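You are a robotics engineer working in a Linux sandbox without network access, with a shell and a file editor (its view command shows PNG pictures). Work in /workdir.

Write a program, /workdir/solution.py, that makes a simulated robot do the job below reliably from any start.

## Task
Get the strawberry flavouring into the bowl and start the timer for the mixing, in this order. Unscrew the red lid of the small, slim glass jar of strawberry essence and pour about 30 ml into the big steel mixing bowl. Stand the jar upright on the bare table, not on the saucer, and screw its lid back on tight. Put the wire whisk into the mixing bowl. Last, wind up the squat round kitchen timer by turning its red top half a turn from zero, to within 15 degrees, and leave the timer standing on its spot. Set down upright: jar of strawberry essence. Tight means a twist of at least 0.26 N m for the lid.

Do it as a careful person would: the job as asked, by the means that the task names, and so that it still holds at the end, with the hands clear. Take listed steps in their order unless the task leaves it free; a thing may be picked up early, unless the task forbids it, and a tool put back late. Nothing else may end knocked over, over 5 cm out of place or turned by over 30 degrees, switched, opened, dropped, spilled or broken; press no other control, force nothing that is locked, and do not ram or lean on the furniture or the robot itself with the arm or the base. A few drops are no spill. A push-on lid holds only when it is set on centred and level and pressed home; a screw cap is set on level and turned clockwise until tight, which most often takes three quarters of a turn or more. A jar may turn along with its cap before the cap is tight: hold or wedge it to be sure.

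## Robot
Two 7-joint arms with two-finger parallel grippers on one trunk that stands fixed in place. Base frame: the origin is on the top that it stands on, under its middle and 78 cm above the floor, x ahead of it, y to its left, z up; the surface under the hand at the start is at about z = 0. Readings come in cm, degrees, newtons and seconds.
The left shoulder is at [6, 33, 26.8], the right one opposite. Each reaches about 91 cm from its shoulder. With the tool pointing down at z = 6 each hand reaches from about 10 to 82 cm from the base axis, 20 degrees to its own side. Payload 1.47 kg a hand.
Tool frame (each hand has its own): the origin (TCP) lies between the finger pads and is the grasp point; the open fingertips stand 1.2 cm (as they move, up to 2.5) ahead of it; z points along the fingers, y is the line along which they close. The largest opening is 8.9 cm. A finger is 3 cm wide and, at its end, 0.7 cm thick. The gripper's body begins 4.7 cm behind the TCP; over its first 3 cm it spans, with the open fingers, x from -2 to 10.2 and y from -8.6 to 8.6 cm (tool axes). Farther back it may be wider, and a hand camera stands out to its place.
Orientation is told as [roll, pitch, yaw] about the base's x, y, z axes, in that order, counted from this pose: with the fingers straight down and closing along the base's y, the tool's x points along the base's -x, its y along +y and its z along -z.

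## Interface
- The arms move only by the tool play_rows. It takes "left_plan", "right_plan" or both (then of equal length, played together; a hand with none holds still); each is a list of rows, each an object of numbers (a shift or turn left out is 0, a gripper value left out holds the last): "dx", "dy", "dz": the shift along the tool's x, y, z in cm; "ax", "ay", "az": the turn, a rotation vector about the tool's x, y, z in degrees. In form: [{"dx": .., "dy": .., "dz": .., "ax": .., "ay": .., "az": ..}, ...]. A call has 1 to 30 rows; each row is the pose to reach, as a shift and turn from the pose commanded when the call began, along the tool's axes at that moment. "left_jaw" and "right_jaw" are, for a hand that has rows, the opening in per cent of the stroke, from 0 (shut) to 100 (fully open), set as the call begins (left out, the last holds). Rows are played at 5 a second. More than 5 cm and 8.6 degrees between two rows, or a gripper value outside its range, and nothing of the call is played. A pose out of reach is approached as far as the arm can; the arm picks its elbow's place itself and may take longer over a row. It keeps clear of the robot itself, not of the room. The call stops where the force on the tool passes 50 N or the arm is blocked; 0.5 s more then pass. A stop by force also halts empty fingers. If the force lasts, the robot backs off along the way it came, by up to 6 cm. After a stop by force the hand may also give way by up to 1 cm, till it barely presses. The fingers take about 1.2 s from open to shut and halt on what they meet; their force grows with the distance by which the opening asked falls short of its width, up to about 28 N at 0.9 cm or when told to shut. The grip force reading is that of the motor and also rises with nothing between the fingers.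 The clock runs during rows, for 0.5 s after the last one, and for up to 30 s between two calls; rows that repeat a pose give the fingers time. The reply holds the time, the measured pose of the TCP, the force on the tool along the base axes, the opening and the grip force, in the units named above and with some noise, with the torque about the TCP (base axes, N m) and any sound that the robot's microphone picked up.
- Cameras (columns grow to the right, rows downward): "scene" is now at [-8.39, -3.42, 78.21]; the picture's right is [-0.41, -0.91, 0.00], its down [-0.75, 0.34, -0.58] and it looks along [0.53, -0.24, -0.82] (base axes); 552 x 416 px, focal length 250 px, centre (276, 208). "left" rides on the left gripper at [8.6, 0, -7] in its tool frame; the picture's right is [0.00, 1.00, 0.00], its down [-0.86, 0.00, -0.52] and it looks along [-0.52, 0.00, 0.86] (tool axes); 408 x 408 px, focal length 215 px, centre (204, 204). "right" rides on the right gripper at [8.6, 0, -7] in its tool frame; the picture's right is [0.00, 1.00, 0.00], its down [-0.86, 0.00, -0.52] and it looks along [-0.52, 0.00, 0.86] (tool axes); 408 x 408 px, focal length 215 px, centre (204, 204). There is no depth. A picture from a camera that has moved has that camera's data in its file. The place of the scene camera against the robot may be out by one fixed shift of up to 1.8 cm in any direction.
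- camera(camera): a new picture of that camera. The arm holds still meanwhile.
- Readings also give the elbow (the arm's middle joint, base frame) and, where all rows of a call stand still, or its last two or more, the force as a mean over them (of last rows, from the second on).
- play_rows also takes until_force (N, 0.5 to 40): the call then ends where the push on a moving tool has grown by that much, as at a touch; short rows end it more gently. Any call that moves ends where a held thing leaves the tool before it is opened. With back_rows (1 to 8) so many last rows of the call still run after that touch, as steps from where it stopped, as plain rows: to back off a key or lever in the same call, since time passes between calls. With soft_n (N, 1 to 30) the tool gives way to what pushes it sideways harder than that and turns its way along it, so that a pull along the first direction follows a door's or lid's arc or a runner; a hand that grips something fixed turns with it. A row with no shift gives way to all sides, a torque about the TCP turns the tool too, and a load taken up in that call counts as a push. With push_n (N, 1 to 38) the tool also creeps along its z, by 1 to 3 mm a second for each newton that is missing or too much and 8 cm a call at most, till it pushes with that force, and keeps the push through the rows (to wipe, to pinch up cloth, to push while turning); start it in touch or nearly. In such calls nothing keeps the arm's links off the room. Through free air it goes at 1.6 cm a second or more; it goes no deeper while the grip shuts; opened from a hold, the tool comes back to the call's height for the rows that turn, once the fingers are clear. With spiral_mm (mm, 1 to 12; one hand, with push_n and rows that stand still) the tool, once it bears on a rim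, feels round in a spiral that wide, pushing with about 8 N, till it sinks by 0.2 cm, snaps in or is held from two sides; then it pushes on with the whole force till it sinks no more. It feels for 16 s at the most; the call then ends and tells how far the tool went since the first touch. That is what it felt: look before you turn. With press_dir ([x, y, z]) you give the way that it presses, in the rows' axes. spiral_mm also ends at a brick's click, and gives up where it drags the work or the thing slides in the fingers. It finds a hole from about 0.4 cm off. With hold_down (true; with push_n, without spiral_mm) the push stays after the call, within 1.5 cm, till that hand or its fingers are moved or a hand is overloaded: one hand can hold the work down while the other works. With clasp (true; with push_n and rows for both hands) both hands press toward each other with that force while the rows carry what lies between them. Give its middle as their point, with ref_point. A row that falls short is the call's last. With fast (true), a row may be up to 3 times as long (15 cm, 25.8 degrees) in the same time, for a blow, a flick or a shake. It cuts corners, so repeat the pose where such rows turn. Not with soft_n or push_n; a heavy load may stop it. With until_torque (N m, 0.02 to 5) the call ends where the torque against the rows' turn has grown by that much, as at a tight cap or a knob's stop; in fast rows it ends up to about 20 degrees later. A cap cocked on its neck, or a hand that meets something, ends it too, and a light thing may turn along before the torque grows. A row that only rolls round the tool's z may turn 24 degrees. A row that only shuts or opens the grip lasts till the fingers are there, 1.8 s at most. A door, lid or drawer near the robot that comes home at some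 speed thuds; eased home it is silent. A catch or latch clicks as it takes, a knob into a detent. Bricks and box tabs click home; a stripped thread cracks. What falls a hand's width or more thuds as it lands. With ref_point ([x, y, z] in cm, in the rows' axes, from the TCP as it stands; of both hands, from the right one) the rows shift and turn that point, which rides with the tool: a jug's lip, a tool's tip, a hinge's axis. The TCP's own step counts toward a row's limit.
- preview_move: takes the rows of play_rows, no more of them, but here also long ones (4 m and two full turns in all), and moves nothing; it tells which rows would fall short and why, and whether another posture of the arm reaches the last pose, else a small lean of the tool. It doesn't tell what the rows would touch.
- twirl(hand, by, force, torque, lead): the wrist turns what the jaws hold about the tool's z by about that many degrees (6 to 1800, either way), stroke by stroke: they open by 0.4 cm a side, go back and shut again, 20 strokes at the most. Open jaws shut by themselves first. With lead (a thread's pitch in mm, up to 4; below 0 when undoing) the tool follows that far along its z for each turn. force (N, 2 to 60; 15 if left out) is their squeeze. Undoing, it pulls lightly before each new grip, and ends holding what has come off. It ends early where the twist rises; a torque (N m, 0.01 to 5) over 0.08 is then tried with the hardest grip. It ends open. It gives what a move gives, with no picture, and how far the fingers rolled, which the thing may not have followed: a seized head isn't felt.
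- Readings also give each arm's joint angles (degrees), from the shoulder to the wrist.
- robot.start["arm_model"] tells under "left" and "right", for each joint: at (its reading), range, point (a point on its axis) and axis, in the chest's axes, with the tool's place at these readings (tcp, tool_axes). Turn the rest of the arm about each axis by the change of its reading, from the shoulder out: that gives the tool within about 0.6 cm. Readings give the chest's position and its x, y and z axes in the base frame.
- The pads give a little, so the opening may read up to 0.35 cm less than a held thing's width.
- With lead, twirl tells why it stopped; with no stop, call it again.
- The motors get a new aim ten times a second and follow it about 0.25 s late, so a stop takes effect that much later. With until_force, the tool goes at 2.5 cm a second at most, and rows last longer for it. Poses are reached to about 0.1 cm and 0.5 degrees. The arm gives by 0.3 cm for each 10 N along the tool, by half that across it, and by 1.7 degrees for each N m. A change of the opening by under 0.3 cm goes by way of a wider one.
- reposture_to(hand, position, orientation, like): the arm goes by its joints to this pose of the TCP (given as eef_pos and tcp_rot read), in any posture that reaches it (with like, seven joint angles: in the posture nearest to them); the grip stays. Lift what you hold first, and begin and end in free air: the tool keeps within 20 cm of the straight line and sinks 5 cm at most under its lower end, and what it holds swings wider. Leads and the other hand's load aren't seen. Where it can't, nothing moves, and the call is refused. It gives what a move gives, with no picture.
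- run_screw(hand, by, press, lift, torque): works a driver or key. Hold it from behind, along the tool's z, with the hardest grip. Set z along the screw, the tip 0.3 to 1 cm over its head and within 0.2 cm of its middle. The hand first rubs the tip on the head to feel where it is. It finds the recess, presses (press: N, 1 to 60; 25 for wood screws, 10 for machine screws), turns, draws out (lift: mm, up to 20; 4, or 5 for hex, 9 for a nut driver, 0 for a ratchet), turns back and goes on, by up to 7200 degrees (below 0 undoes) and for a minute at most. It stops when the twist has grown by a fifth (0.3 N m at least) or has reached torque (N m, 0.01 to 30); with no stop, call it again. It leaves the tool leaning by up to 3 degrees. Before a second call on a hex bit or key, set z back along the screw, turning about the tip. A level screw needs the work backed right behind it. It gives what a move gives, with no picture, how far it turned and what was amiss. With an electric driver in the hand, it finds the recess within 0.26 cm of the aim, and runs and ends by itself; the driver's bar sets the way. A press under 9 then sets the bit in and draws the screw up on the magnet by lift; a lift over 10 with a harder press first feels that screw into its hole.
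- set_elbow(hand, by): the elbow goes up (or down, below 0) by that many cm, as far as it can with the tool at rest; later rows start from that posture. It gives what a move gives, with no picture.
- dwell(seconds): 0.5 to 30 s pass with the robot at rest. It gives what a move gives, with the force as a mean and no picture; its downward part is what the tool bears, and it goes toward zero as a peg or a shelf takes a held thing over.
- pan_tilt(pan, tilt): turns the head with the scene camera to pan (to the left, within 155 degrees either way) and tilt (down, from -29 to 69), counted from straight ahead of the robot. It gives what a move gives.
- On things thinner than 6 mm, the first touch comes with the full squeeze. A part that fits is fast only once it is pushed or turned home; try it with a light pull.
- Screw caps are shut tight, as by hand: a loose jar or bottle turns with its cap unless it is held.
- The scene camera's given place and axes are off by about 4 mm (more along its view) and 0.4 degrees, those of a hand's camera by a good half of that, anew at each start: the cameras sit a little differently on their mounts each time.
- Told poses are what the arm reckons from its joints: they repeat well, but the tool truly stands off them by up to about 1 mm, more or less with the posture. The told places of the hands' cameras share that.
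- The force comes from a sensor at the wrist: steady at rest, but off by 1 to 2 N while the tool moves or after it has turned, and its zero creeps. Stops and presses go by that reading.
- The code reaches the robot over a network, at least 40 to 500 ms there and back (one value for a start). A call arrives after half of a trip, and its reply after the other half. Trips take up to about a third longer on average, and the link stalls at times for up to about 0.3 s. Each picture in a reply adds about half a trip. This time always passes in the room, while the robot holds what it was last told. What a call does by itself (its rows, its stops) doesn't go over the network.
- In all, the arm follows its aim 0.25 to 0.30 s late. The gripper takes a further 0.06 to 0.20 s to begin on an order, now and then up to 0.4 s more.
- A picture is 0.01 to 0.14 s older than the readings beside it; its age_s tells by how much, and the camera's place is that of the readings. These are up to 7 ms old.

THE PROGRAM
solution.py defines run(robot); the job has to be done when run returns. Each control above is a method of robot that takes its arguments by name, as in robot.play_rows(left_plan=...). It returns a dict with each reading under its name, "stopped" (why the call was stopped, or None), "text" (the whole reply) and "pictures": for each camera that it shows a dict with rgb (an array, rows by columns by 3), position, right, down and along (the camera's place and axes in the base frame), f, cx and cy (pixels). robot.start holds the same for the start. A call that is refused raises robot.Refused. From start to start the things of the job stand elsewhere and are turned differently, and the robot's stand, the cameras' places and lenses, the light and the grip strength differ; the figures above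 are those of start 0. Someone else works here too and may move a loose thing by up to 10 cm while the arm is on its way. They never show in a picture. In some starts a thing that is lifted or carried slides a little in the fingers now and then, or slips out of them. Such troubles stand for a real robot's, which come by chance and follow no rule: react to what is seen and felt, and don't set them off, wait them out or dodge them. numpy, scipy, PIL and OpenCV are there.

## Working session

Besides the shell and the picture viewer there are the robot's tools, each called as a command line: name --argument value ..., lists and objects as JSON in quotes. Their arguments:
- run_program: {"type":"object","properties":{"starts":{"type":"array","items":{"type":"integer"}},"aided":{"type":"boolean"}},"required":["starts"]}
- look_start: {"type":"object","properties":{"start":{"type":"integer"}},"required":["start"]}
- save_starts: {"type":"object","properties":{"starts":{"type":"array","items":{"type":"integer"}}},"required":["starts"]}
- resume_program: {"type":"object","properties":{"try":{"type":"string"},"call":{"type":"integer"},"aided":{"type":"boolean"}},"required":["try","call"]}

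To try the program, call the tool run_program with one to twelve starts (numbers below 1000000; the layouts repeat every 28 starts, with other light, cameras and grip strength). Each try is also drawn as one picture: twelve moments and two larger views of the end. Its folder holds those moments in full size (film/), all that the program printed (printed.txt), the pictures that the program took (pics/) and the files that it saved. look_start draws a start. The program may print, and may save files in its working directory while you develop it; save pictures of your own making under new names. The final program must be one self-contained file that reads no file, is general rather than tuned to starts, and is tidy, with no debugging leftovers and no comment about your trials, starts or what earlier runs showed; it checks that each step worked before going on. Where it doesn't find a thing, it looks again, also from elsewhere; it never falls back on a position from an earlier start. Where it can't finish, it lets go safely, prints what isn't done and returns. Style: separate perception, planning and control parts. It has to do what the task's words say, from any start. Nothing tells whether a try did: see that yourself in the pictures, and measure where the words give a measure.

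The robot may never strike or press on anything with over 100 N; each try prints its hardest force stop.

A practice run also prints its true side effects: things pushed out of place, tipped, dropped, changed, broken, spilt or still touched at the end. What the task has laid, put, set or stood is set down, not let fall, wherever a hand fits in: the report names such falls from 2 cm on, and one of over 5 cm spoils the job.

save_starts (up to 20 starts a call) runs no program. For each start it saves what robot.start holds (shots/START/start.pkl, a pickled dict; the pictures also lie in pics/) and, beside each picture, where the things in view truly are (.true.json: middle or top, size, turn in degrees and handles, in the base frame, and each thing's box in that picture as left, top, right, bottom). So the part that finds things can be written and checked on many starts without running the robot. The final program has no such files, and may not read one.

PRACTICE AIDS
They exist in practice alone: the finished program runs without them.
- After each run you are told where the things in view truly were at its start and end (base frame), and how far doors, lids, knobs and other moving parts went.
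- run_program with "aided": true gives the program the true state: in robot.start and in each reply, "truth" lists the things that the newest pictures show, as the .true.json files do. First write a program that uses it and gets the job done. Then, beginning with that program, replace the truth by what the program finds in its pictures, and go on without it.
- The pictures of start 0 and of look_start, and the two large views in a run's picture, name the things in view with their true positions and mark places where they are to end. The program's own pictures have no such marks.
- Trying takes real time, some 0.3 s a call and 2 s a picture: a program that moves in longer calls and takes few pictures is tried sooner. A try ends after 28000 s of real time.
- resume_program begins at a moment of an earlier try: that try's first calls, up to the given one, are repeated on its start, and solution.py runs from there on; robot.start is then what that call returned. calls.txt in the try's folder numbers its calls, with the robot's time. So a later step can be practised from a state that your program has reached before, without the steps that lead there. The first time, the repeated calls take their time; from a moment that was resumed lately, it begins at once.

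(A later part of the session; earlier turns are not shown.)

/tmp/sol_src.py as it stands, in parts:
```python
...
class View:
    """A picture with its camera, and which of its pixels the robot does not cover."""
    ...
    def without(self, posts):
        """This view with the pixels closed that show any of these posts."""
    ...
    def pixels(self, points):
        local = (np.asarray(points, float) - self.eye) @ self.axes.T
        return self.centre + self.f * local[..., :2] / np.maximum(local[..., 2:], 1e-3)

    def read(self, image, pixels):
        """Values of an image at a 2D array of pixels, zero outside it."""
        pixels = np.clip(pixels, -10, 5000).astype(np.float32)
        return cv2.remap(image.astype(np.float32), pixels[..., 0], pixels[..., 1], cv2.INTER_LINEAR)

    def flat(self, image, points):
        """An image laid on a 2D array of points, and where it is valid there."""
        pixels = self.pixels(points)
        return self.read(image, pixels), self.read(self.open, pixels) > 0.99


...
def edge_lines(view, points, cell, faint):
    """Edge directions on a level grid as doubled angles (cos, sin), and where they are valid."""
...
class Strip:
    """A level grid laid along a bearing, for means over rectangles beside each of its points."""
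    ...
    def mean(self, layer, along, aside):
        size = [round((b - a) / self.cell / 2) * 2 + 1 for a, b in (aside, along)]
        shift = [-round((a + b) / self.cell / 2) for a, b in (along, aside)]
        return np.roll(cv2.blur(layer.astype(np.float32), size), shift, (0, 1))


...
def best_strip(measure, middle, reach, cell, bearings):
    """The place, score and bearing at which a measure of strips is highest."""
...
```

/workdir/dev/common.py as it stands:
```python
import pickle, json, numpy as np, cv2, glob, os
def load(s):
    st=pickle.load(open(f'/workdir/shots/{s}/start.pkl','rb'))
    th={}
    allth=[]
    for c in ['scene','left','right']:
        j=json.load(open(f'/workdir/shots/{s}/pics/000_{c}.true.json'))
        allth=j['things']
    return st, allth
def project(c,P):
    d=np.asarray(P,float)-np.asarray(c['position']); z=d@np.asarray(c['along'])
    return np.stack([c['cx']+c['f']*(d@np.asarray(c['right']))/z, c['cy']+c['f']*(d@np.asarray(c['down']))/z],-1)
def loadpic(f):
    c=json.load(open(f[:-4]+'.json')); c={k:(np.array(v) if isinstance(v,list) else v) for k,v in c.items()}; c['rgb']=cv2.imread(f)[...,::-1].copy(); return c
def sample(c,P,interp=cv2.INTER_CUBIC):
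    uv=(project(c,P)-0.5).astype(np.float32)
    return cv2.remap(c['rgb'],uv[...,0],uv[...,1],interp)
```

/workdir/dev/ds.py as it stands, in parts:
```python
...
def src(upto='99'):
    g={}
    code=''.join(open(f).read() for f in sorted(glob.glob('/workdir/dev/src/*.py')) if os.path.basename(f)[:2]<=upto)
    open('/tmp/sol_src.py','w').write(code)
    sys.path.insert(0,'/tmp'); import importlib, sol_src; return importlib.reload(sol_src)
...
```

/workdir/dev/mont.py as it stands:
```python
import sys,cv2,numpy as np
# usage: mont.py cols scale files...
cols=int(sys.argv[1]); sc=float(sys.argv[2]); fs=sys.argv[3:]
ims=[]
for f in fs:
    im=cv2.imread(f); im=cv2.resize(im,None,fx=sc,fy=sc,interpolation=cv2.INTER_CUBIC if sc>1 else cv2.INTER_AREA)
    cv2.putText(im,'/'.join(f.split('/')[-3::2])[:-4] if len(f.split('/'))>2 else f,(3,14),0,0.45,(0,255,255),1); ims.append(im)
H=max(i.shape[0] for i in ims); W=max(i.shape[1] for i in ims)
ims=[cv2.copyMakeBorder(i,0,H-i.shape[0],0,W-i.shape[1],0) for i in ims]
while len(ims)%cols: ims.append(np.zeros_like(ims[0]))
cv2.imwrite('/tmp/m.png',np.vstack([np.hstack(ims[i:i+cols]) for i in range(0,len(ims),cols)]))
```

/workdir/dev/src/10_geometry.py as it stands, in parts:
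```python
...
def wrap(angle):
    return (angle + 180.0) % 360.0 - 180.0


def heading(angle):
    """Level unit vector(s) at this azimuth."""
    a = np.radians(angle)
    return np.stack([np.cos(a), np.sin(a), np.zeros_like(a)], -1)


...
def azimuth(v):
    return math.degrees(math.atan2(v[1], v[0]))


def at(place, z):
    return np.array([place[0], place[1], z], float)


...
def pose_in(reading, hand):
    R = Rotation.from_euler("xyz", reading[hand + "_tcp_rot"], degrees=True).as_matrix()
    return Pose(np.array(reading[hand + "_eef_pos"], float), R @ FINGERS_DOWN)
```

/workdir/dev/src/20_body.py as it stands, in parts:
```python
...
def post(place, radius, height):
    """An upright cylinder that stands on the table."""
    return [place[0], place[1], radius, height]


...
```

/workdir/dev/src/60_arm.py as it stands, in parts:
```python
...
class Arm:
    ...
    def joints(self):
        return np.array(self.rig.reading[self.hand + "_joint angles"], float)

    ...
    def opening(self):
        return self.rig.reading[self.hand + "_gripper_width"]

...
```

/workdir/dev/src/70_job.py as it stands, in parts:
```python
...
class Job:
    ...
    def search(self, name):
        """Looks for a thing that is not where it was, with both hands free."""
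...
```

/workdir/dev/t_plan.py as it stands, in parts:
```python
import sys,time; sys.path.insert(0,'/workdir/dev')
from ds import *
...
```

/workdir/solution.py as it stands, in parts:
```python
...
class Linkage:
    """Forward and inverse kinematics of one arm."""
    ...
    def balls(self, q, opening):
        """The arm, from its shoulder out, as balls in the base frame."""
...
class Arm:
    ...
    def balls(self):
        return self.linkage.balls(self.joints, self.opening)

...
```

```bash
cd /workdir/dev; cat ds.py; cat t_plan.py; cat > /tmp/g.py <<'EOF'
import sys,pickle,glob; sys.path.insert(0,'/workdir/dev'); sys.path.insert(0,'/workdir')
from solution import *
st=pickle.load(open(sorted(glob.glob('/workdir/shots/*/start.pkl'))[0],'rb'))
L,R=Linkage(st,'left'),Linkage(st,'right')
def rep(a,b):
    d=norm(a[:,None,:3]-b[None,:,:3],axis=-1)-a[:,None,3]-b[None,:,3]; i,j=np.unravel_index(d.argmin(),d.shape); print(round(d.min(),1),i,a[i].round(1),j,b[j].round(1))
rep(L.balls(np.array([83,10,5,107,-1,63,112.]),7.6),R.balls(np.array([76,-53,-46,115,-37,105,33.]),8.88))
rep(L.balls(np.array([40,-51,0,132,0,100,-140.]),8.88),R.balls(np.array([58,23,2,91,-49,52,85.]),8.88))
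rep(L.balls(np.array([40,-51,0,132,0,100,-140.]),8.88),R.balls(np.array([61,19,0,100,-40,49,82.]),8.88))
EOF
python /tmp/g.py; grep -h "would meet" /workdir/runs/*/log.txt /workdir/runs/*/printed.txt | cut -c1-200 | sort | uniq -c | sort -rn | head
```

```text
import sys,glob,json,os,pickle,numpy as np,cv2
sys.path.insert(0,'/workdir/dev')
from common import load,loadpic
def src(upto='99'):
    g={}
    code=''.join(open(f).read() for f in sorted(glob.glob('/workdir/dev/src/*.py')) if os.path.basename(f)[:2]<=upto)
    open('/tmp/sol_src.py','w').write(code)
    sys.path.insert(0,'/tmp'); import importlib, sol_src; return importlib.reload(sol_src)
def shots(d):
    """list of (tag, cam, picture, state), truth dict for a try folder with index.json"""
    idx=json.load(open(d+'/index.json')); s=int(d.split('start')[-1])
    fs=[f for f in sorted(glob.glob(d+'/pics/*.png')) if not os.path.basename(f).startswith('000')]
    T={}
    out=[]
    for e,f in zip(idx,fs):
        assert e['cam'] in f
        for t in e['truth'] or []:
            if t['name']!='lid' or abs(t['centre'][2]-10.1)<.3 and t['size'][0]>3.8 and t['centre'][1]<5: T[t['name']]=t
        out.append((e['tag'],e['cam'],loadpic(f),e['state']))
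    return out,T
import sys,time; sys.path.insert(0,'/workdir/dev')
from ds import *
S=src('59'); np.set_printoptions(precision=1,suppress=True,linewidth=220)
def truth_table(s):
    st,th=load(s); T={}
    for c in ['scene','left','right']:
        for t in json.load(open(f'/workdir/shots/{s}/pics/000_{c}.true.json'))['things']:
            if t['name']!='lid': T[t['name']]=t
    tb=S.Table(); c=lambda n:np.array(T[n]['centre'])
    tb.saucer=S.at(c('jar of strawberry essence'),2); tb.stand_jar(tb.saucer); tb.bowl=S.at(c('steel mixing bowl'),12.5); tb.timer=S.at(c('dial'),5.9)
    wc=c('whisk'); tb.lay_whisk(S.at(wc-[8,.2,0],1.4),0)
    sv=wc+[-13.8,15.2,0]; tip=wc+[-33,3,0]
    tb.clutter=np.array([S.post(sv,11.5,6)]+[S.post(p,r,6) for p,r in zip(np.linspace(sv,tip,12),np.linspace(6,2.5,12))]+[S.post(wc+[12,-7,0],5,6),S.post(tb.jar+[10,-15,0],8,6)])
    return st,tb,np.array([S.post(wc+[15.5,5.8,0],3.8,27.7)])
if __name__=='__main__':
  for s in map(int,sys.argv[1:]):
    st,tb,bottle=truth_table(s); L={h:S.Linkage(st,h) for h in S.HANDS}; t0=time.time(); S.LOG.clear()
    h=S.plan_hold(tb,L['left'],L['right']); t1=time.time()
    if h is None: print(s,'NO HOLD'); continue
    out=[s,'jar',tb.jar[:2],'tm',tb.timer[:2],'bowl',tb.bowl[:2],'S',h.spot[:2],h.bearing,'room %.1f'%S.holding_room(h.spot,h.bearing,tb.obstacles('jar')),'carry',S.carrying_height(tb.jar,h.spot,tb.posts('jar'))]
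    tb.stand_jar(h.spot); pose=S.holding_pose(h.spot,h.bearing); q=L['left'].solve(pose,h.posture); lb=L['left'].balls(q,4.3)
    roll=S.plan_roll(L['right'],S.at(h.spot,11.3),5.2,tb.obstacles('jar'),np.vstack([lb,S.trunk_balls()]),[90,75,65,55,45,35]); out+=['roll %.0f %.0f'%roll[:2]]
    up=S.shifted(pose,16*S.UP); qu=L['left'].solve(up,q); b=S.plan_pour(tb,L['left'],up,qu,S.trunk_balls()); out+=['pour',b]
    if b is not None:
        tr=L['left'].follow(S.between(up,S.pouring_poses(tb.bowl,b,(0,35,70,87)),6,15),qu); bodies=np.vstack([L['left'].balls(x,4.3) for x in [q,qu]+tr[::2]])
        out+=['bottle %.1f'%S.post_gap(bodies,bottle),tr[-1][4:].round()]
        st_=S.Pose(S.at(h.spot,15.5),S.downward(roll.first)); r=S.plan_rest(tb,L['right'],st_,L['right'].solve(st_,roll.posture),bodies); out+=['rest',r and r.p[:2]]
    t2=time.time(); w=S.plan_whisk(tb,L); t3=time.time(); out+=['whisk',w and (w.hand,w.dip,round(w.bearing)),S.LOG[-1][12:]]
    if w: tb.whisk=S.whisk_in_bowl(tb.bowl,w.bearing)
    t=S.plan_timer(tb,L); out+=['timer',t and (t[0],round(t[1].first),round(t[1].first-t[1].last)),S.LOG[-1].split()[-1],np.diff([t0,t1,t2,t3,time.time()]).round()]
    print(*out,flush=True)
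2.3 20 [ 10.7 -24.7  26.    1.6] 74 [  6.  -33.   26.8   5.6]
2.0 12 [21.7 18.3 47.5  3.7] 28 [31.8 18.3 45.5  4.6]
0.7 12 [21.7 18.3 47.5  3.7] 28 [29.7 16.7 43.8  4.6]
      2   TEXT 5 play_rows ["left hand out of reach, approached as far as the arm can: row 13 (row 13: the arm would meet the robot's body; short by 0.9 cm and 5.0 degrees)"]
      1 the right hand did not get to its place (10.4 cm and 120 degrees short)  as far as the arm can: row 1 (row 1: the arm would meet the robot's body; short by 0.6 cm and 7.0 degrees)
      1   TEXT 5 play_rows ["left hand out of reach, approached as far as the arm can: row 13 (row 13: the arm would meet the robot's body; short by 0.9 cm and 6.0 degrees)"]
      1   TEXT 12 play_rows ["left hand out of reach, approached as far as the arm can: row 1 (row 1: the arm would meet the robot's body; short by 3.9 cm and 3.0 degrees)"]
      1   TEXT 12 play_rows ["left hand out of reach, approached as far as the arm can: row 1 (row 1: the arm would meet the robot's body; short by 3.6 cm and 3.0 degrees)"]
      1   TEXT 12 play_rows ["left hand out of reach, approached as far as the arm can: row 1 (row 1: the arm would meet the robot's body; short by 3.2 cm and 2.0 degrees)"]
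      1   TEXT 12 play_rows ["left hand out of reach, approached as far as the arm can: row 1 (row 1: the arm would meet the robot's body; short by 3.0 cm and 2.0 degrees)"]
      1   TEXT 12 play_rows ["left hand out of reach, approached as far as the arm can: row 1 (row 1: the arm would meet the robot's body; short by 2.3 cm and 2.0 degrees)"]
      1     TEXT ['right hand out of reach, approached as far as the arm can: row 4 (row 4: the arm would meet the other arm; short by 3.5 cm and 0.0 degrees)']
      1     TEXT ['right hand out of reach, approached as far as the arm can: row 2 (row 2: the arm would meet the other arm; short by 0.8 cm and 0.0 degrees)']
```

```bash
cd /workdir; rm -f /tmp/m.png; ls runs/014_start69/pics | tail -30 | tr '\n' ' '; python dev/mont.py 3 1.0 runs/014_start69/pics/*148*.png runs/014_start77/pics/*135*.png runs/014_start79/pics/*140*.png; ls -la /tmp/m.png
```

```text
233_scene.json 233_scene.png 237_right.json 237_right.png 244_left.json 244_left.png 245_right.json 245_right.png 246_scene.json 246_scene.png 251_left.json 251_left.png 252_right.json 252_right.png 253_scene.json 253_scene.png 257_right.json 257_right.png 264_left.json 264_left.png 265_right.json 265_right.png 266_scene.json 266_scene.png 271_left.json 271_left.png 272_right.json 272_right.png 273_scene.json 273_scene.png [ WARN:0@0.012] global loadsave.cpp:275 findDecoder imread_('runs/014_start69/pics/*148*.png'): can't open/read file: check file path/integrity
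Traceback (most recent call last):
  File "/workdir/dev/mont.py", line 6, in <module>
    im=cv2.imread(f); im=cv2.resize(im,None,fx=sc,fy=sc,interpolation=cv2.INTER_CUBIC if sc>1 else cv2.INTER_AREA)
                         ~~~~~~~~~~^^^^^^^^^^^^^^^^^^^^^^^^^^^^^^^^^^^^^^^^^^^^^^^^^^^^^^^^^^^^^^^^^^^^^^^^^^^^^^^
cv2.error: OpenCV(4.12.0) /io/opencv/modules/imgproc/src/resize.cpp:4208: error: (-215:Assertion failed) !ssize.empty() in function 'resize'

ls: cannot access '/tmp/m.png': No such file or directory
```

```bash
cd /workdir; cat > dev/pics.py <<'EOF'
"""pics.py cols scale run_start:tag,tag[@x0,y0,x1,y1] ..."""
import sys,json,glob,os,cv2,numpy as np
cols,sc=int(sys.argv[1]),float(sys.argv[2]); ims=[]
for a in sys.argv[3:]:
    a,_,box=a.partition('@'); d,tags=a.split(':'); d='/workdir/runs/'+d.replace('_','_start')
    idx=json.load(open(d+'/index.json')); fs=[f for f in sorted(glob.glob(d+'/pics/*.png')) if not os.path.basename(f).startswith('000')]
    m={e['tag']:f for e,f in zip(idx,fs)}
    for t in tags.split(','):
        im=cv2.imread(m[t])
        if box: x0,y0,x1,y1=map(int,box.split(',')); im=im[y0:y1,x0:x1]
        im=cv2.resize(im,None,fx=sc,fy=sc,interpolation=cv2.INTER_CUBIC if sc>1 else cv2.INTER_AREA)
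        cv2.putText(im,d.split('start')[-1]+':'+t,(3,14),0,0.5,(0,255,255),1); ims.append(im)
H=max(i.shape[0] for i in ims); W=max(i.shape[1] for i in ims); rows=-(-len(ims)//cols)
out=np.zeros((rows*H,cols*W,3),np.uint8)
for k,im in enumerate(ims): out[k//cols*H:k//cols*H+im.shape[0],k%cols*W:k%cols*W+im.shape[1]]=im
cv2.imwrite('/tmp/m.png',out)
EOF
grep -n "pic" runs/014_start70/log.txt | cut -d: -f2 | tr '\n' ','; python dev/pics.py 3 1.0 014_69:148 014_77:135 014_79:140
```

```text
5 pic left,6 pic right,7 pic scene,12 pic left,13 pic right,17 pic right,19 pic right,21 pic right,33 pic left,35 pic left,38 pic left,41 pic right,43 pic right,45 pic right,69 pic right,70 pic left,73 pic left,74 pic scene,76 pic left,78 pic left,81 pic left,82 pic scene,86 pic left,89 pic right,90 pic left,121 pic left,128 pic right,130 pic right,134 pic right,137 pic right,138 pic scene,140 pic right,143 pic right,146 pic right,147 pic scene,151 pic right,153 pic right,155 pic right,176 pic right,
```

View /tmp/m.png

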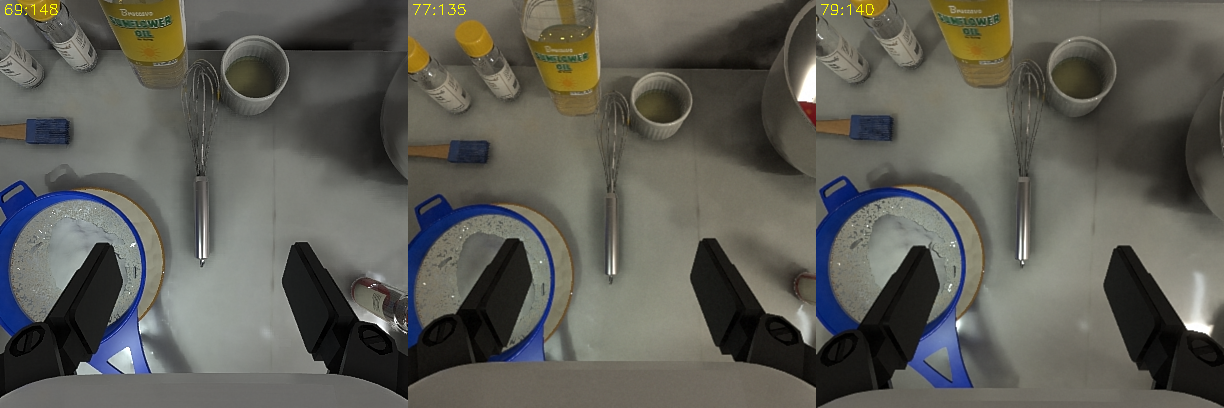

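```bash
cd /workdir/dev; cat > t_wh.py <<'EOF'
import sys,re,time; sys.path.insert(0,'/workdir/dev')
from ds import *
S=src('59'); np.set_printoptions(precision=2,suppress=True,linewidth=220)
st0=load(0)[0]; LK={h:S.Linkage(st0,h) for h in S.HANDS}
def view(p,state,hands):
    return S.View(p,np.vstack([LK[h].balls(np.array(state[h+'_joint angles'],float),state[h+'_gripper_width']) for h in hands]))
def data():
    out=[]
    for d in sorted(glob.glob('/workdir/runs/01[2-9]_*')+glob.glob('/workdir/runs/0[2-9]*')):
        if not os.path.exists(d+'/index.json'): continue
        log=open(d+'/log.txt').read()
        if 'STEP put' not in log: continue
        tags=re.findall(r'\n(\d+) pic (?:left|right)\n(?:    T.*\n)*  \. whisk [\[f]',log.split('STEP put')[1])
        idx=json.load(open(d+'/index.json')); fs=[f for f in sorted(glob.glob(d+'/pics/*.png')) if not os.path.basename(f).startswith('000')]
        for e,f in zip(idx,fs):
            w=[t for t in e['truth'] or [] if t['name']=='whisk']
            if e['tag'] in tags[:3] and w: out.append((d[-11:]+':'+e['tag'],view(loadpic(f),e['state'],[e['cam']]),np.array(w[0]['centre']),w[0]['yaw'],e['state'][e['cam']+'_eef_pos'][2]))
    return out
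if __name__=='__main__':
    D=data(); ims=[]
    for n,v,c,yaw,z in D:
        s=S.Strip(c-[8,0,0],1.4,0,16,0.1); rgb,valid=v.flat(v.shade,s.points)
        im=np.clip((np.exp(rgb)-.15)*150,0,255).astype(np.uint8)[70:,120:200][::-1].copy(); cv2.putText(im,n.split('start')[1],(2,12),0,.35,255); ims.append(im)
    print(len(ims)); ims=ims[:30]; ims+=[ims[0]*0]*(-len(ims)%15)
    cv2.imwrite('/tmp/m.png',np.vstack([np.hstack(ims[i:i+15]) for i in range(0,len(ims),15)]))
EOF
rm -f /tmp/m.png; OMP_NUM_THREADS=1 python t_wh.py
```

```text
28
```

View /tmp/m.png

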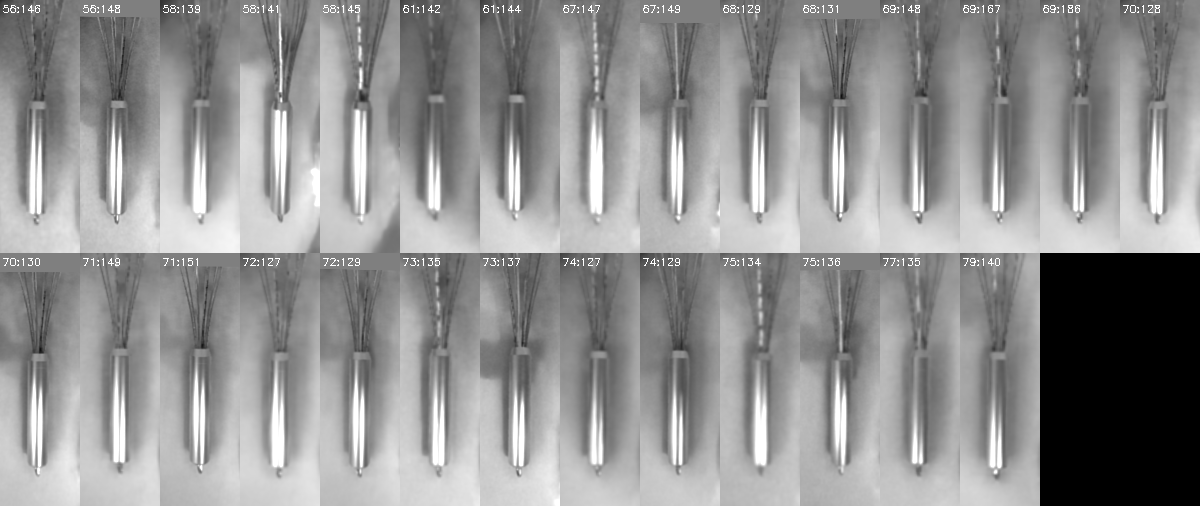

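```bash
cd /workdir/dev; cat > t_wh2.py <<'EOF'
from t_wh import *
def meas(view,strip):
    half=5.6
    lines=-S.edge_lines(view,strip.points,strip.cell,0.25)[0]
    m=lambda a,b:strip.mean(lines,a,b)
    body=np.minimum(m((-half,0),(-1,1)),m((0,half),(-1,1)))
    flanks=np.maximum(m((-half,half),(1.6,2.6)),m((-half,half),(-2.6,-1.6)))
    end=m((-half,2.5-half),(-1,1))-m((-half-2.5,-half),(-1,1))
    wires=np.clip(m((half+1,half+7),(-1.3,1.3))/0.08,0,1)
    gaudy,_=view.flat(np.clip((view.colour-0.06)/0.08,0,1),strip.points)
    return (body-flanks+0.5*end)*wires-3*strip.mean(gaudy,(-half,half),(-2,2))
for n,v,c,yaw,z in data():
    t=time.time(); true=c-[7.75,0,0]
    p,s,b=S.best_strip(lambda st:meas(v,st),true+[3,2,0],13,0.25,range(0,360,8))
    p2,s2,b2=S.best_strip(lambda st:meas(v,st),p,1.5,0.1,b+np.arange(-6,6.1,1)); t=time.time()-t
    v2=v.without([S.post(q,1.6,3) for q in np.linspace(true-[6,0,0],true+[6,0,0],9)])
    _,s3,_=S.best_strip(lambda st:meas(v2,st),true+[3,2,0],16,0.25,range(0,360,8))
    print(n,round(z),'%.2f %.2f'%(s,s2),(p2-true)[:2],S.wrap(b2),'false %.2f'%s3,'%.1fs'%t)
EOF
OMP_NUM_THREADS=1 python t_wh2.py
```

```text
013_start56:146 21 0.53 0.79 [ 0.09 -1.08] -7.0 false 0.30 0.7s
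013_start56:148 11 0.46 0.81 [ 0.06 -0.82] -5.0 false 0.28 0.6s
013_start58:139 21 0.53 0.77 [ 0.26 -0.64] -8.0 false 0.34 0.7s
013_start58:141 11 0.45 0.55 [ 9.46 -6.78] -91.0 false 0.45 0.6s
013_start58:145 21 0.51 0.82 [ 0.01 -0.4 ] -3.0 false 0.18 0.7s
013_start61:142 21 0.39 0.64 [ 0.71 -1.36] -7.0 false 0.30 0.7s
013_start61:144 11 0.44 0.63 [ 0.55 -0.79] -2.0 false 0.29 0.6s
013_start67:147 21 0.56 0.80 [ 0.22 -0.8 ] -3.0 false 0.25 0.6s
013_start67:149 11 0.49 0.77 [-0.51 -0.6 ] -3.0 false 0.15 0.6s
014_start68:129 21 0.49 0.74 [-0.47 -0.58] -2.0 false 0.17 0.6s
014_start68:131 11 0.40 0.76 [-0.38 -0.49] -4.0 false 0.29 0.7s
014_start69:148 21 0.53 0.68 [ 0.39 -0.53] -3.0 false 0.25 0.7s
014_start69:167 21 0.50 0.65 [ 0.49 -0.73] -7.0 false 0.27 0.7s
014_start69:186 21 0.45 0.66 [ 0.39 -0.72] -7.0 false 0.21 0.6s
014_start70:128 21 0.44 0.75 [-0.78 -0.77] -2.0 false 0.21 0.7s
014_start70:130 11 0.41 0.74 [ 0.09 -0.67] -4.0 false 0.29 0.6s
014_start71:149 21 0.51 0.74 [-0.19 -0.56] -2.0 false 0.18 0.7s
014_start71:151 11 0.43 0.73 [ 0.41 -0.48] -3.0 false 0.21 0.7s
014_start72:127 21 0.54 0.67 [ 0.13 -0.5 ] -2.0 false 0.23 0.7s
014_start72:129 11 0.47 0.72 [ 0.09 -0.72] -7.0 false 0.32 0.6s
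014_start73:135 21 0.46 0.70 [ 0.38 -0.53] -2.0 false 0.24 0.7s
014_start73:137 11 0.46 0.77 [ 0.21 -0.53] -2.0 false 0.21 0.7s
014_start74:127 21 0.52 0.62 [ 0.46 -0.98] -8.0 false 0.16 0.6s
014_start74:129 11 0.53 0.62 [ 0.29 -0.33] -2.0 false 0.21 0.5s
014_start75:134 21 0.55 0.68 [ 0.36 -0.56] -6.0 false 0.30 0.6s
014_start75:136 11 0.53 0.68 [ 0.23 -0.49] -8.0 false 0.26 0.6s
014_start77:135 21 0.54 0.72 [ 0.5  -0.68] -5.0 false 0.36 0.6s
014_start79:140 21 0.50 0.68 [ 0.11 -0.84] -5.0 false 0.23 0.6s
```

```bash
cd /workdir/dev; cat > t_wh2.py <<'EOF'
from t_wh import *
def meas(view,strip,faint):
    half=5.6
    lines=-S.edge_lines(view,strip.points,strip.cell,faint)[0]
    wire=-S.edge_lines(view,strip.points,strip.cell,0.15)[0]
    m=lambda a,b:strip.mean(lines,a,b)
    body=np.sqrt(np.clip(m((-half,0),(-.8,.8)),0,1)*np.clip(m((0,half),(-.8,.8)),0,1))
    flanks=(m((-half,half),(1.2,2.4))+m((-half,half),(-2.4,-1.2)))/2
    end=m((-half,2.5-half),(-.8,.8))-m((-half-2.5,-half),(-.8,.8))
    wires=np.clip(strip.mean(wire,(half+1,half+7),(-1.3,1.3))/0.2,0,1)
    gaudy,_=view.flat(np.clip((view.colour-0.06)/0.08,0,1),strip.points)
    return (body-flanks+0.5*end)*wires-3*strip.mean(gaudy,(-half,half),(-2,2))
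D=data()
for faint in (0.4,0.7,1.0):
  R=[]
  for n,v,c,yaw,z in D:
    if n.endswith('58:141'): continue
    true=c-[7.75,0,0]
    p,s,b=S.best_strip(lambda st:meas(v,st,faint),true+[3,2,0],13,0.2,range(4,360,8))
    p2,s2,b2=S.best_strip(lambda st:meas(v,st,faint),p,1.5,0.1,b+np.arange(-6,6.1,1))
    v2=v.without([S.post(q,1.6,3) for q in np.linspace(true-[6,0,0],true+[6,0,0],9)])
    _,s3,_=S.best_strip(lambda st:meas(v2,st,faint),true+[3,2,0],16,0.2,range(0,360,8))
    R.append([s,s2,*(p2-true)[:2],S.wrap(b2),s3])
  R=np.array(R); print(faint,'\n',R.min(0),'\n',R.mean(0),'\n',R.max(0))
EOF
OMP_NUM_THREADS=1 python t_wh2.py; grep "T whisk" ../runs/013_start58/log.txt ../runs/014_start70/log.txt | head -20 | cut -c1-120;  grep -A12 "whisk plan right" ../runs/014_start70/log.txt | cut -c1-150 | grep -v "T lid"
```

```text
0.4 
 [ 0.48  0.65  0.11 -1.23 -7.    0.11] 
 [ 0.55  0.78  0.37 -0.46 -0.63  0.19] 
 [ 0.6   0.9   0.72 -0.11  2.    0.26]
0.7 
 [ 0.35  0.53  0.08 -0.94 -5.    0.05] 
 [ 0.42  0.67  0.35 -0.37  0.37  0.1 ] 
 [ 0.48  0.8   0.62 -0.13  3.    0.15]
1.0 
 [ 0.25  0.42  0.08 -0.94 -2.    0.03] 
 [ 0.32  0.55  0.34 -0.36  0.56  0.06] 
 [ 0.37  0.69  0.62 -0.14  3.    0.1 ]
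../runs/013_start58/log.txt:    T whisk [57.6, 12.2, 2.7] 0.0 0
../runs/013_start58/log.txt:    T whisk [51.5, 13.1, 2.7] 0.0 0
../runs/013_start58/log.txt:    T whisk [48.7, 13.5, 2.7] 0.0 0
../runs/013_start58/log.txt:    T whisk [48.7, 13.7, 2.7] 0.0 0
../runs/013_start58/log.txt:    T whisk [44.7, 13.6, 5.6] 0.0 0
../runs/013_start58/log.txt:    T whisk [53.7, -16.1, 23.4] 19.0 1
../runs/013_start58/log.txt:    T whisk [53.7, -16.1, 23.5] 19.0 1
../runs/013_start58/log.txt:    T whisk [51.6, -16.8, 13.5] 19.0 37
../runs/013_start58/log.txt:    T whisk [51.6, -16.8, 9.8] 18.0 37
../runs/013_start58/log.txt:    T whisk [51.7, -16.8, 9.8] 19.0 38
../runs/014_start70/log.txt:    T whisk [55.0, 9.3, 2.7] 0.0 0
../runs/014_start70/log.txt:    T whisk [55.0, 9.2, 2.7] 0.0 0
../runs/014_start70/log.txt:    T whisk [51.0, 9.1, 5.7] 1.0 0
../runs/014_start70/log.txt:    T whisk [50.9, -18.1, 23.4] 18.0 5
../runs/014_start70/log.txt:    T whisk [51.0, -18.1, 23.4] 18.0 5
../runs/014_start70/log.txt:    T whisk [48.6, -19.3, 13.4] 18.0 40
../runs/014_start70/log.txt:    T whisk [48.6, -19.3, 9.9] 18.0 40
../runs/014_start70/log.txt:    T whisk [48.7, -19.0, 9.8] 18.0 39
  . whisk plan right 75 18.22
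124 252.9 play  L [17.52,-1.15,34.06] [-0.3,77.9,19.5] w7.16 g0.2 F[-0.4,0.1,-0.1] M[-0.03,0.0,0.02] q[28,-1,6,124,58,112,-133]
125 257.0 repo  L [39.78,36.72,37.16] [-0.5,-0.3,179.3] w7.16 g0.1 F[-0.2,0.0,-1.1] M[0.09,-0.05,0.12] q[77,-53,-46,115,-37,105,33]
126 259.9 repo  R [45.39,8.84,34.02] [0.1,15.0,-177.9] w5.19 g0.1 F[-0.3,0.3,0.2] M[-0.04,-0.2,0.01] q[51,11,0,89,-12,71,52]
127 262.4 play {'right_jaw': 100.0} R [45.5,8.9,21.0] [-0.2,15.0,-178.1] w8.87 g0.0 F[-0.3,0.2,0.1] M[-0.02,-0.21,0.02] q[50,14,0,106,-14,51,56]
128 pic right
  . whisk [45.74  8.59  1.4 ] 0 1.15
129 265.0 play  R [45.26,8.81,10.95] [-0.1,14.9,179.7] w8.87 g0.0 F[-0.5,0.4,0.1] M[-0.04,-0.23,0.01] q[50,22,-1,112,-18,38,64]
130 pic right
  . whisk [45.94  8.69  1.4 ] 0 0.98
131 267.3 play {'right_jaw': 56.31} R [45.46,8.81,6.04] [0.0,14.9,-179.0] w4.99 g0.1 F[-0.4,0.4,-0.1] M[-0.04,-0.23,0.02] q[50,27,-2,113,-20,31,65]
132 269.3 play {'until_force': 6} R [45.5,8.75,3.07] [-0.1,14.9,-179.1] w4.99 g0.1 F[0.0,0.0,-0.1] M[0.0,0.01,0.0] q[51,31,-2,113,-21,28,66]
133 271.0 play {'right_jaw': 0.0} R [45.48,8.76,3.08] [-0.1,14.9,-179.0] w2.03 g27.6 F[0.08,0.06,0.21] M[-0.01,0.04,0.02] q[51,31,-2,113,-21,28,66]
```

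```bash
cd /workdir; for s in 68 69 70 71 72 73 74 75 77 79; do echo "$s seat: $(grep -h '\. seat\|\. spiral' runs/014_start$s/log.txt | cut -c5- | tr '\n' ' ') screw $(grep '\. screw' runs/014_start$s/log.txt | awk '{printf "%d/%s ",$3,$4}') T $(grep '\. tighten' runs/014_start$s/log.txt | awk '{printf "%s ",$4}') pull $(grep '\. pull' runs/014_start$s/log.txt | awk '{printf "%d/%s ",$3,$4}')"; done
cat > dev/slides.py <<'EOF'
import sys,re,glob,numpy as np
from scipy.spatial.transform import Rotation as Ro
F=np.diag([-1.,1,-1])
for d in sorted(glob.glob('/workdir/runs/'+sys.argv[1]+'_*')):
    P={}; ref={}; out=[]
    for l in open(d+'/log.txt'):
        m=re.match(r'(\d+) [\d.]+ \w+ .*?([LR]) \[(.*?)\] \[(.*?)\] w([\d.]+) g([\d.]+)',l)
        if m:
            n=m[1]; h=m[2]; P[h]=(np.array(eval(m[3])),Ro.from_euler('xyz',eval(m[4]),degrees=True).as_matrix()@F,float(m[5]),float(m[6]))
            if P[h][3]<10: ref={k:v for k,v in ref.items() if k[0]!=h}
        m=re.match(r'    T (jar|lid|whisk) \[(.*?)\] (\S+) (\S+)',l)
        if m:
            c=np.array(eval(m[2]))
            for h,(p,R,w,g) in P.items():
                if g>10 and w>1 and np.linalg.norm(c-p)<(14 if m[1]=='whisk' else 3):
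                    r=R.T@(c-p); k=(h,m[1])
                    if k in ref and np.linalg.norm(r-ref[k])>(0.8 if m[1]=='whisk' else 0.3): out.append(f'{n}:{h}{m[1]}{(r-ref[k]).round(1)} tilt {m[4]}'); ref[k]=r
                    ref.setdefault(k,r)
    print(d[-7:],*out,sep=' | ')
EOF
python dev/slides.py 014;  python dev/slides.py 013
```

```text
68 seat: seat [0.03 0.05 1.07] spiral [ 0.17 -0.11 -0.07]  screw 74/0.10 150/0.09 225/0.10 248/-0.11  T 0.21 0.27 0.31 0.37 0.44  pull 225/-6.57 300/-0.17 
69 seat: seat [0.05 0.01 0.38]  screw 44/0.03 90/0.04 135/0.03 179/0.04 224/0.02 250/-0.20  T 0.25 0.30 0.36 0.40 0.44  pull 225/-4.16 270/-3.93 315/-0.90 
70 seat: seat [-0.01  0.04  1.14] spiral [-0.08 -0.32 -0.02]  screw 74/0.03 149/0.02 224/0.03 249/-0.20  T 0.24 0.28 0.36 0.40 0.46  pull 225/-9.33 300/-1.53 
71 seat: seat [0.09 0.02 1.2 ] spiral [-0.1  -0.11  0.04]  screw 44/0.02 89/0.02 134/0.03 179/0.01 224/0.03 251/-0.23  T 0.25 0.30 0.35 0.41 0.44  pull 225/-7.31 270/-6.60 315/-0.14 
72 seat: seat [-0.01  0.04 -0.04]  screw 75/0.10 150/0.11 225/0.10 249/-0.15  T 0.23 0.28 0.32 0.40 0.44  pull 225/-7.69 300/-0.25 
73 seat: seat [0.06 0.03 1.26] spiral [0.08 0.3  0.14]  screw 54/0.03 109/0.06 165/0.05 220/0.06 250/-0.16  T 0.22 0.29 0.34 0.39 0.45  pull 220/-5.07 275/-1.71 
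74 seat: seat [ 0.03 -0.02  0.01]  screw 74/-0.02 149/0.00 224/-0.02 251/-0.20  T 0.25 0.29 0.35 0.39 0.45  pull 225/-8.34 300/-0.34 
75 seat: seat [ 0.02 -0.   -0.04]  screw 65/0.06 130/0.06 194/0.07 247/-0.08  T 0.20 0.25 0.29 0.37 0.42 0.48  pull 195/-7.75 260/-6.24 325/0.03 
77 seat: seat [-0.04  0.04  1.17] spiral [ 0.13 -0.13  0.01]  screw 55/0.04 109/0.01 164/0.01 219/0.02 251/-0.07  T 0.25 0.27 0.35 0.39 0.45  pull 220/-4.17 275/-0.59 
79 seat: seat [0.01 0.04 0.02]  screw 55/0.02 109/0.06 164/0.03 219/0.02 250/-0.18  T 0.25 0.28 0.35 0.39 0.44  pull 220/-7.97 275/-2.85 330/-0.16 
start68 | 86:Ljar[-0.3  0.  -0.2] tilt 1
start69
start70
start71
start72
start73 | 76:Ljar[-0.5 -0.  -0.1] tilt 1
start74
start75
start76
start77
start78
start79
start56
start58
start61 | 101:Ljar[-0.1 -0.2 -0.3] tilt 1 | 102:Ljar[0.1 0.3 0.3] tilt 0 | 124:Ljar[-0.  -0.3 -0.2] tilt 0
start67
```

```bash
cd /workdir; rm -f /tmp/m.png; python dev/pics.py 4 0.9 014_70:38,69,70,73,76,78,81,86,89,90,121,176
```

```text
(no output)
```

View /tmp/m.png

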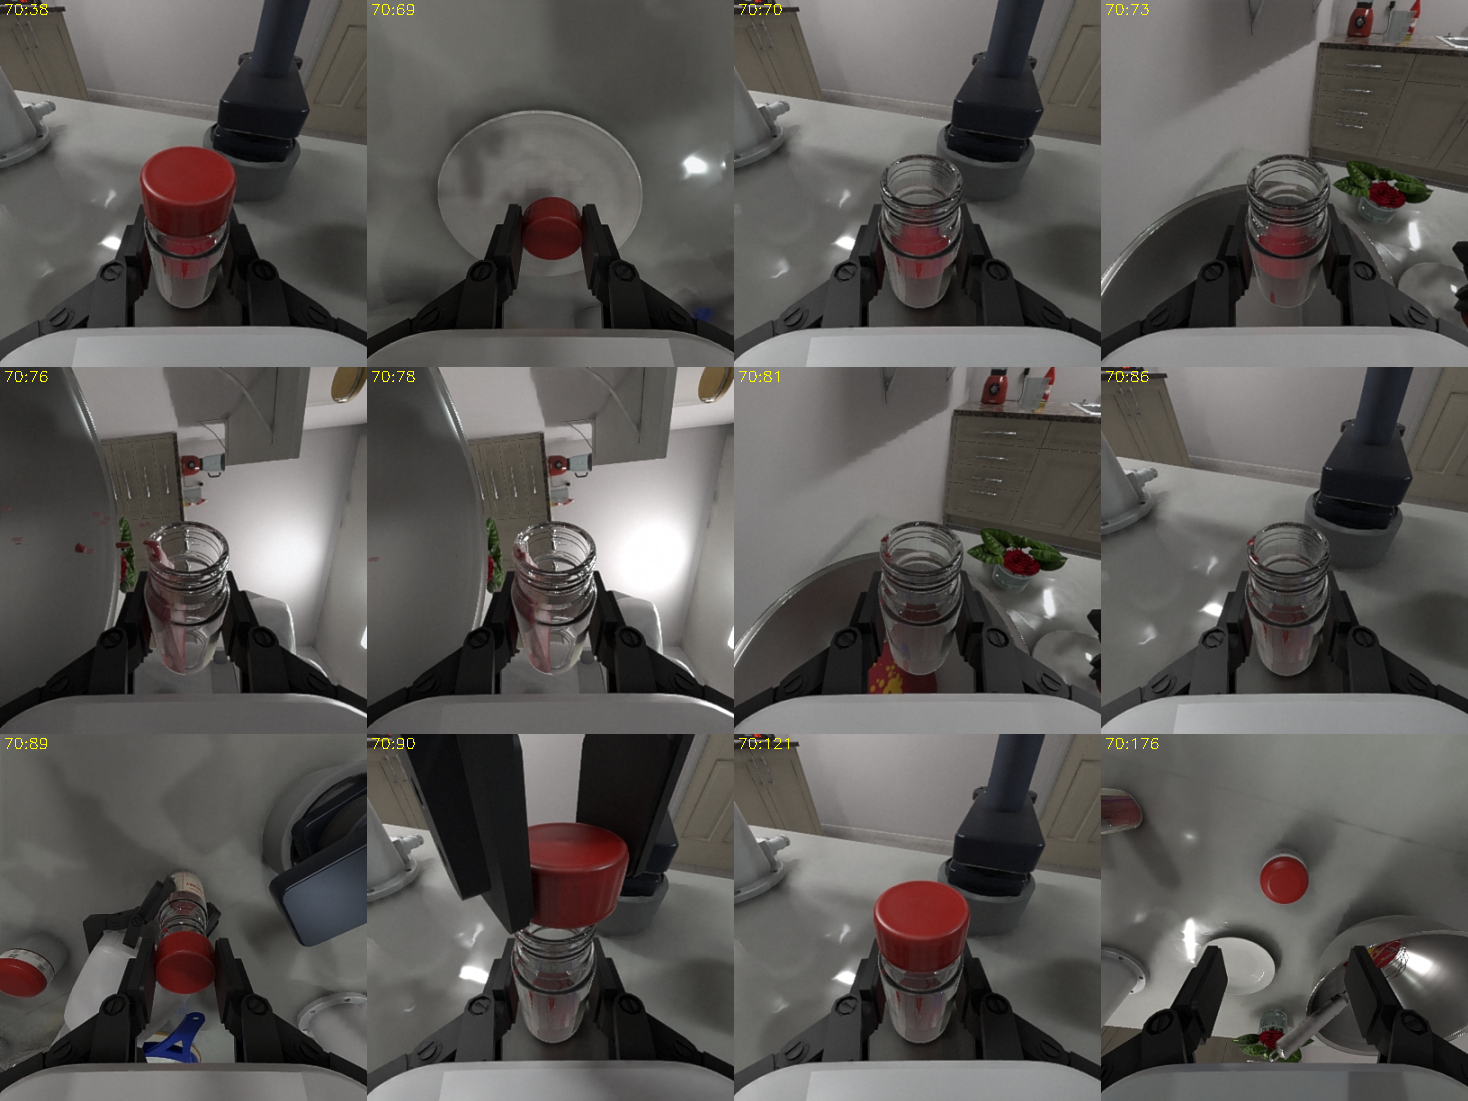

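```bash
cd /workdir/dev; cat > t_lv.py <<'EOF'
import sys,re; sys.path.insert(0,'/workdir/dev')
from ds import *
S=src('59')
def pic(d,tag):
    idx=json.load(open(d+'/index.json')); fs=[f for f in sorted(glob.glob(d+'/pics/*.png')) if not os.path.basename(f).startswith('000')]
    e,f=[(e,f) for e,f in zip(idx,fs) if e['tag']==tag][0]; return loadpic(f),e
if __name__=='__main__':
  ims=[]
  for s in sys.argv[1:]:
    d='/workdir/runs/'+s.replace('_','_start'); log=open(d+'/log.txt').read()
    a=re.search(r'(\d+) pic left',log.split('STEP pour')[1])[1]; b=re.search(r'(\d+) pic left',log.split('STEP stand')[1])[1]
    for tag in (a,b):
        p,e=pic(d,tag); c=[t for t in e['truth'] if t['name'].startswith('jar of')][0]['centre']; v=S.View(p,np.zeros((0,4)))
        k=4; x0,y0=150,200; im=cv2.resize(np.clip(p['rgb'][y0:350,x0:260,::-1]*1.6,0,255).astype(np.uint8),None,fx=k,fy=k,interpolation=cv2.INTER_CUBIC)
        back=S.azimuth(np.array(c)-v.eye)
        for z in range(0,7):
            for ang,col in ((180,(0,255,0)),(0,(255,255,0))):
                q=(v.pixels(S.at(c,z)+1.9*S.heading(back+ang))-[x0,y0]+.5)*k; o=-60 if ang else 40
                cv2.line(im,(int(q[0])+o,int(q[1])),(int(q[0])+o+20,int(q[1])),col,1); cv2.putText(im,str(z),(int(q[0])+o+(-12 if ang else 22),int(q[1])+4),0,.4,col)
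        ims.append(im)
  cv2.imwrite('/tmp/m.png',np.hstack(ims))
EOF
rm -f /tmp/m.png; python t_lv.py 014_70 014_74; ls /workdir/dev
```

```text
base.py
build.sh
c1.py
c2.py
common.py
crop.py
ds.py
ed.py
kin.py
last.sh
mont.py
pics.py
slides.py
src
t_find.py
t_hull.py
t_lv.py
t_plan.py
t_tab.py
t_wh.py
t_wh2.py
v1.py
v2.py
wrap.py
x1.py
x2.py
x3.py
x4.py
x5.py
x6.py
x7.py
```

View /tmp/m.png

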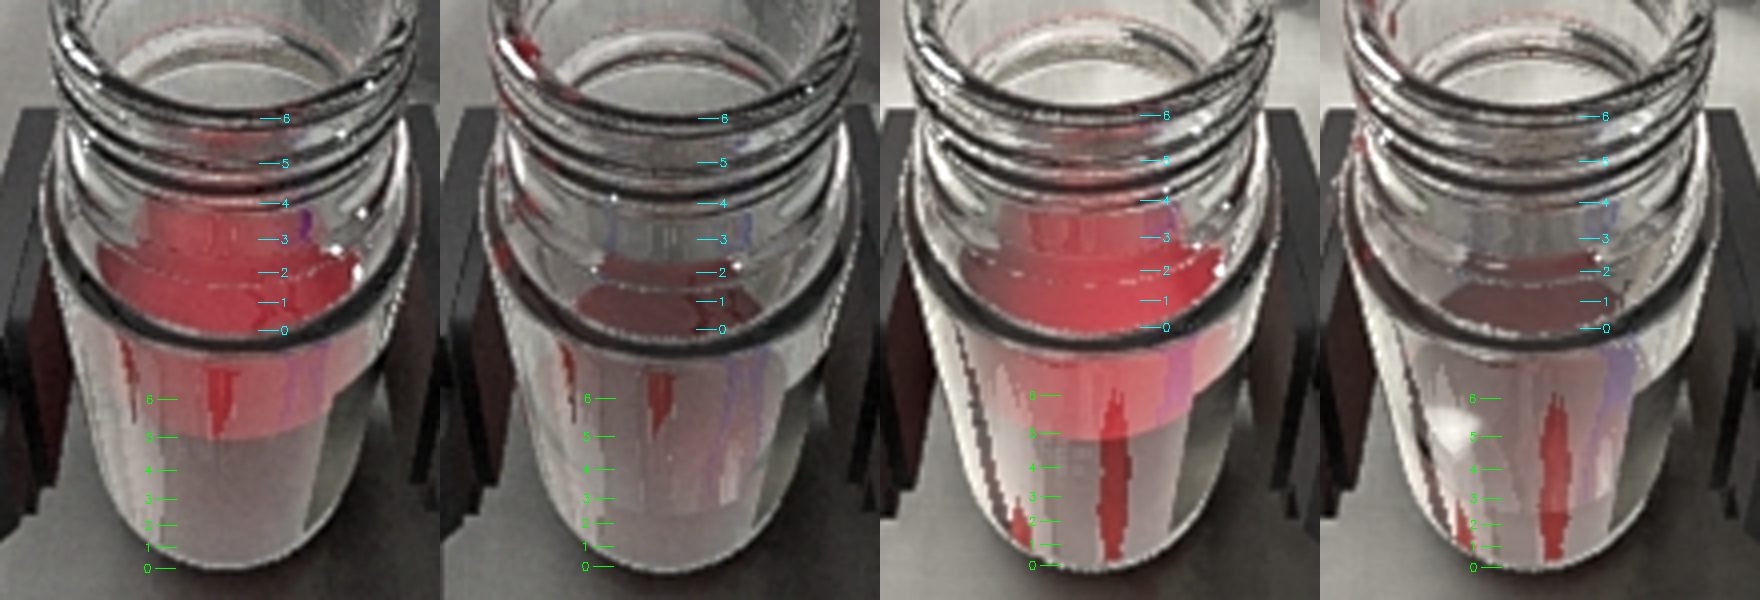

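```bash
cd /workdir/dev; cat > t_lv2.py <<'EOF'
from t_lv import *
np.set_printoptions(precision=2,suppress=True,linewidth=200)
def level(view,place):
    heights=np.arange(1.0,7.01,0.05)
    back=S.azimuth(place-view.eye); out=[]
    for side in (180,0):
        arc=S.heading(back+side+np.linspace(-55,55,31))
        ring=lambda r:view.flat(view.redness,S.at(place,0)+heights[:,None,None]*S.UP+r*arc)[0]
        step=np.mean([ring(r) for r in (1.6,1.75)],0)-np.mean([ring(r) for r in (2.05,2.2)],0)
        out.append(np.median(step,axis=1))
    near,far=out; s=near+far
    return [heights[near.argmax()],near.max(),heights[far.argmax()],far.max(),heights[s.argmax()],s.max(),s[abs(heights-heights[s.argmax()])>.8].max()]
for d in sorted(glob.glob('/workdir/runs/01[34]_*')):
    log=open(d+'/log.txt').read()
    if 'STEP screw' not in log: continue
    a=re.search(r'(\d+) pic left',log.split('STEP pour')[1])[1]; b=re.search(r'(\d+) pic left',log.split('STEP stand')[1])[1]
    o=[]
    for tag in (a,b):
        p,e=pic(d,tag); c=np.array([t for t in e['truth'] if t['name'].startswith('jar of')][0]['centre']); v=S.View(p,np.zeros((0,4)))
        o.append(np.array(level(v,c)))
    print(d[-2:],*o,round(e['state']['left_tcp_rot'][2]),'ml %.1f'%((o[0][4]-o[1][4])*np.pi*1.9**2))
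EOF
python t_lv2.py
```

```text
56 [6.85 0.09 3.4  0.08 3.2  0.1  0.09] [2.95 0.02 1.85 0.04 1.9  0.05 0.03] 20 ml 14.7
58 [6.4  0.2  2.65 0.07 6.4  0.2  0.14] [6.3  0.06 1.15 0.07 1.15 0.07 0.05] 11 ml 59.5
61 [5.25 0.07 4.4  0.09 4.5  0.13 0.1 ] [6.35 0.02 2.3  0.03 2.3  0.04 0.02] 19 ml 25.0
67 [5.05 0.12 3.5  0.1  4.75 0.15 0.11] [4.85 0.05 2.45 0.11 2.45 0.11 0.05] 71 ml 26.1
68 [7.   0.05 3.8  0.04 4.15 0.07 0.06] [7.   0.03 2.05 0.04 2.05 0.03 0.03] -1 ml 23.8
69 [7.   0.16 3.65 0.09 7.   0.15 0.11] [6.85 0.04 1.75 0.09 1.75 0.09 0.03] 60 ml 59.5
70 [4.85 0.09 3.8  0.11 4.7  0.16 0.12] [4.   0.02 2.45 0.08 2.45 0.09 0.04] 22 ml 25.5
71 [7.   0.16 3.75 0.13 4.95 0.21 0.19] [7.   0.02 2.55 0.08 2.55 0.09 0.03] 60 ml 27.2
72 [6.95 0.18 3.1  0.09 6.95 0.18 0.14] [6.8  0.04 1.6  0.05 1.6  0.05 0.03] 19 ml 60.7
73 [7.   0.19 3.5  0.09 7.   0.19 0.13] [6.65 0.08 1.   0.06 6.6  0.08 0.03] 70 ml 4.5
74 [5.05 0.09 3.7  0.1  4.55 0.14 0.12] [3.65 0.02 2.5  0.05 2.35 0.05 0.02] 18 ml 25.0
75 [6.65 0.18 2.7  0.07 6.65 0.17 0.14] [6.6  0.07 1.55 0.08 1.55 0.09 0.06] 11 ml 57.8
77 [6.85 0.24 3.1  0.12 6.85 0.23 0.18] [6.7  0.05 1.8  0.09 1.8  0.1  0.05] 70 ml 57.3
78 [7.   0.09 4.   0.1  4.   0.14 0.09] [3.55 0.02 2.55 0.03 2.75 0.04 0.03] 18 ml 14.2
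79 [7.   0.17 3.7  0.08 7.   0.16 0.12] [7.   0.04 2.45 0.04 1.45 0.04 0.04] 28 ml 62.9
```

```bash
cd /workdir/dev; sed -i 's/k=4; x0,y0=150,200/k=2; x0,y0=150,200/; s/o=-60 if ang else 40/o=-30 if ang else 20/; s#cv2.imwrite(./tmp/m.png.,np.hstack(ims))#cv2.imwrite("/tmp/m.png",np.vstack([np.hstack(ims[::2]),np.hstack(ims[1::2])]))#' t_lv.py; rm -f /tmp/m.png; python t_lv.py 013_56 013_58 014_69 014_72 014_73 014_77 014_68
```

```text
(no output)
```

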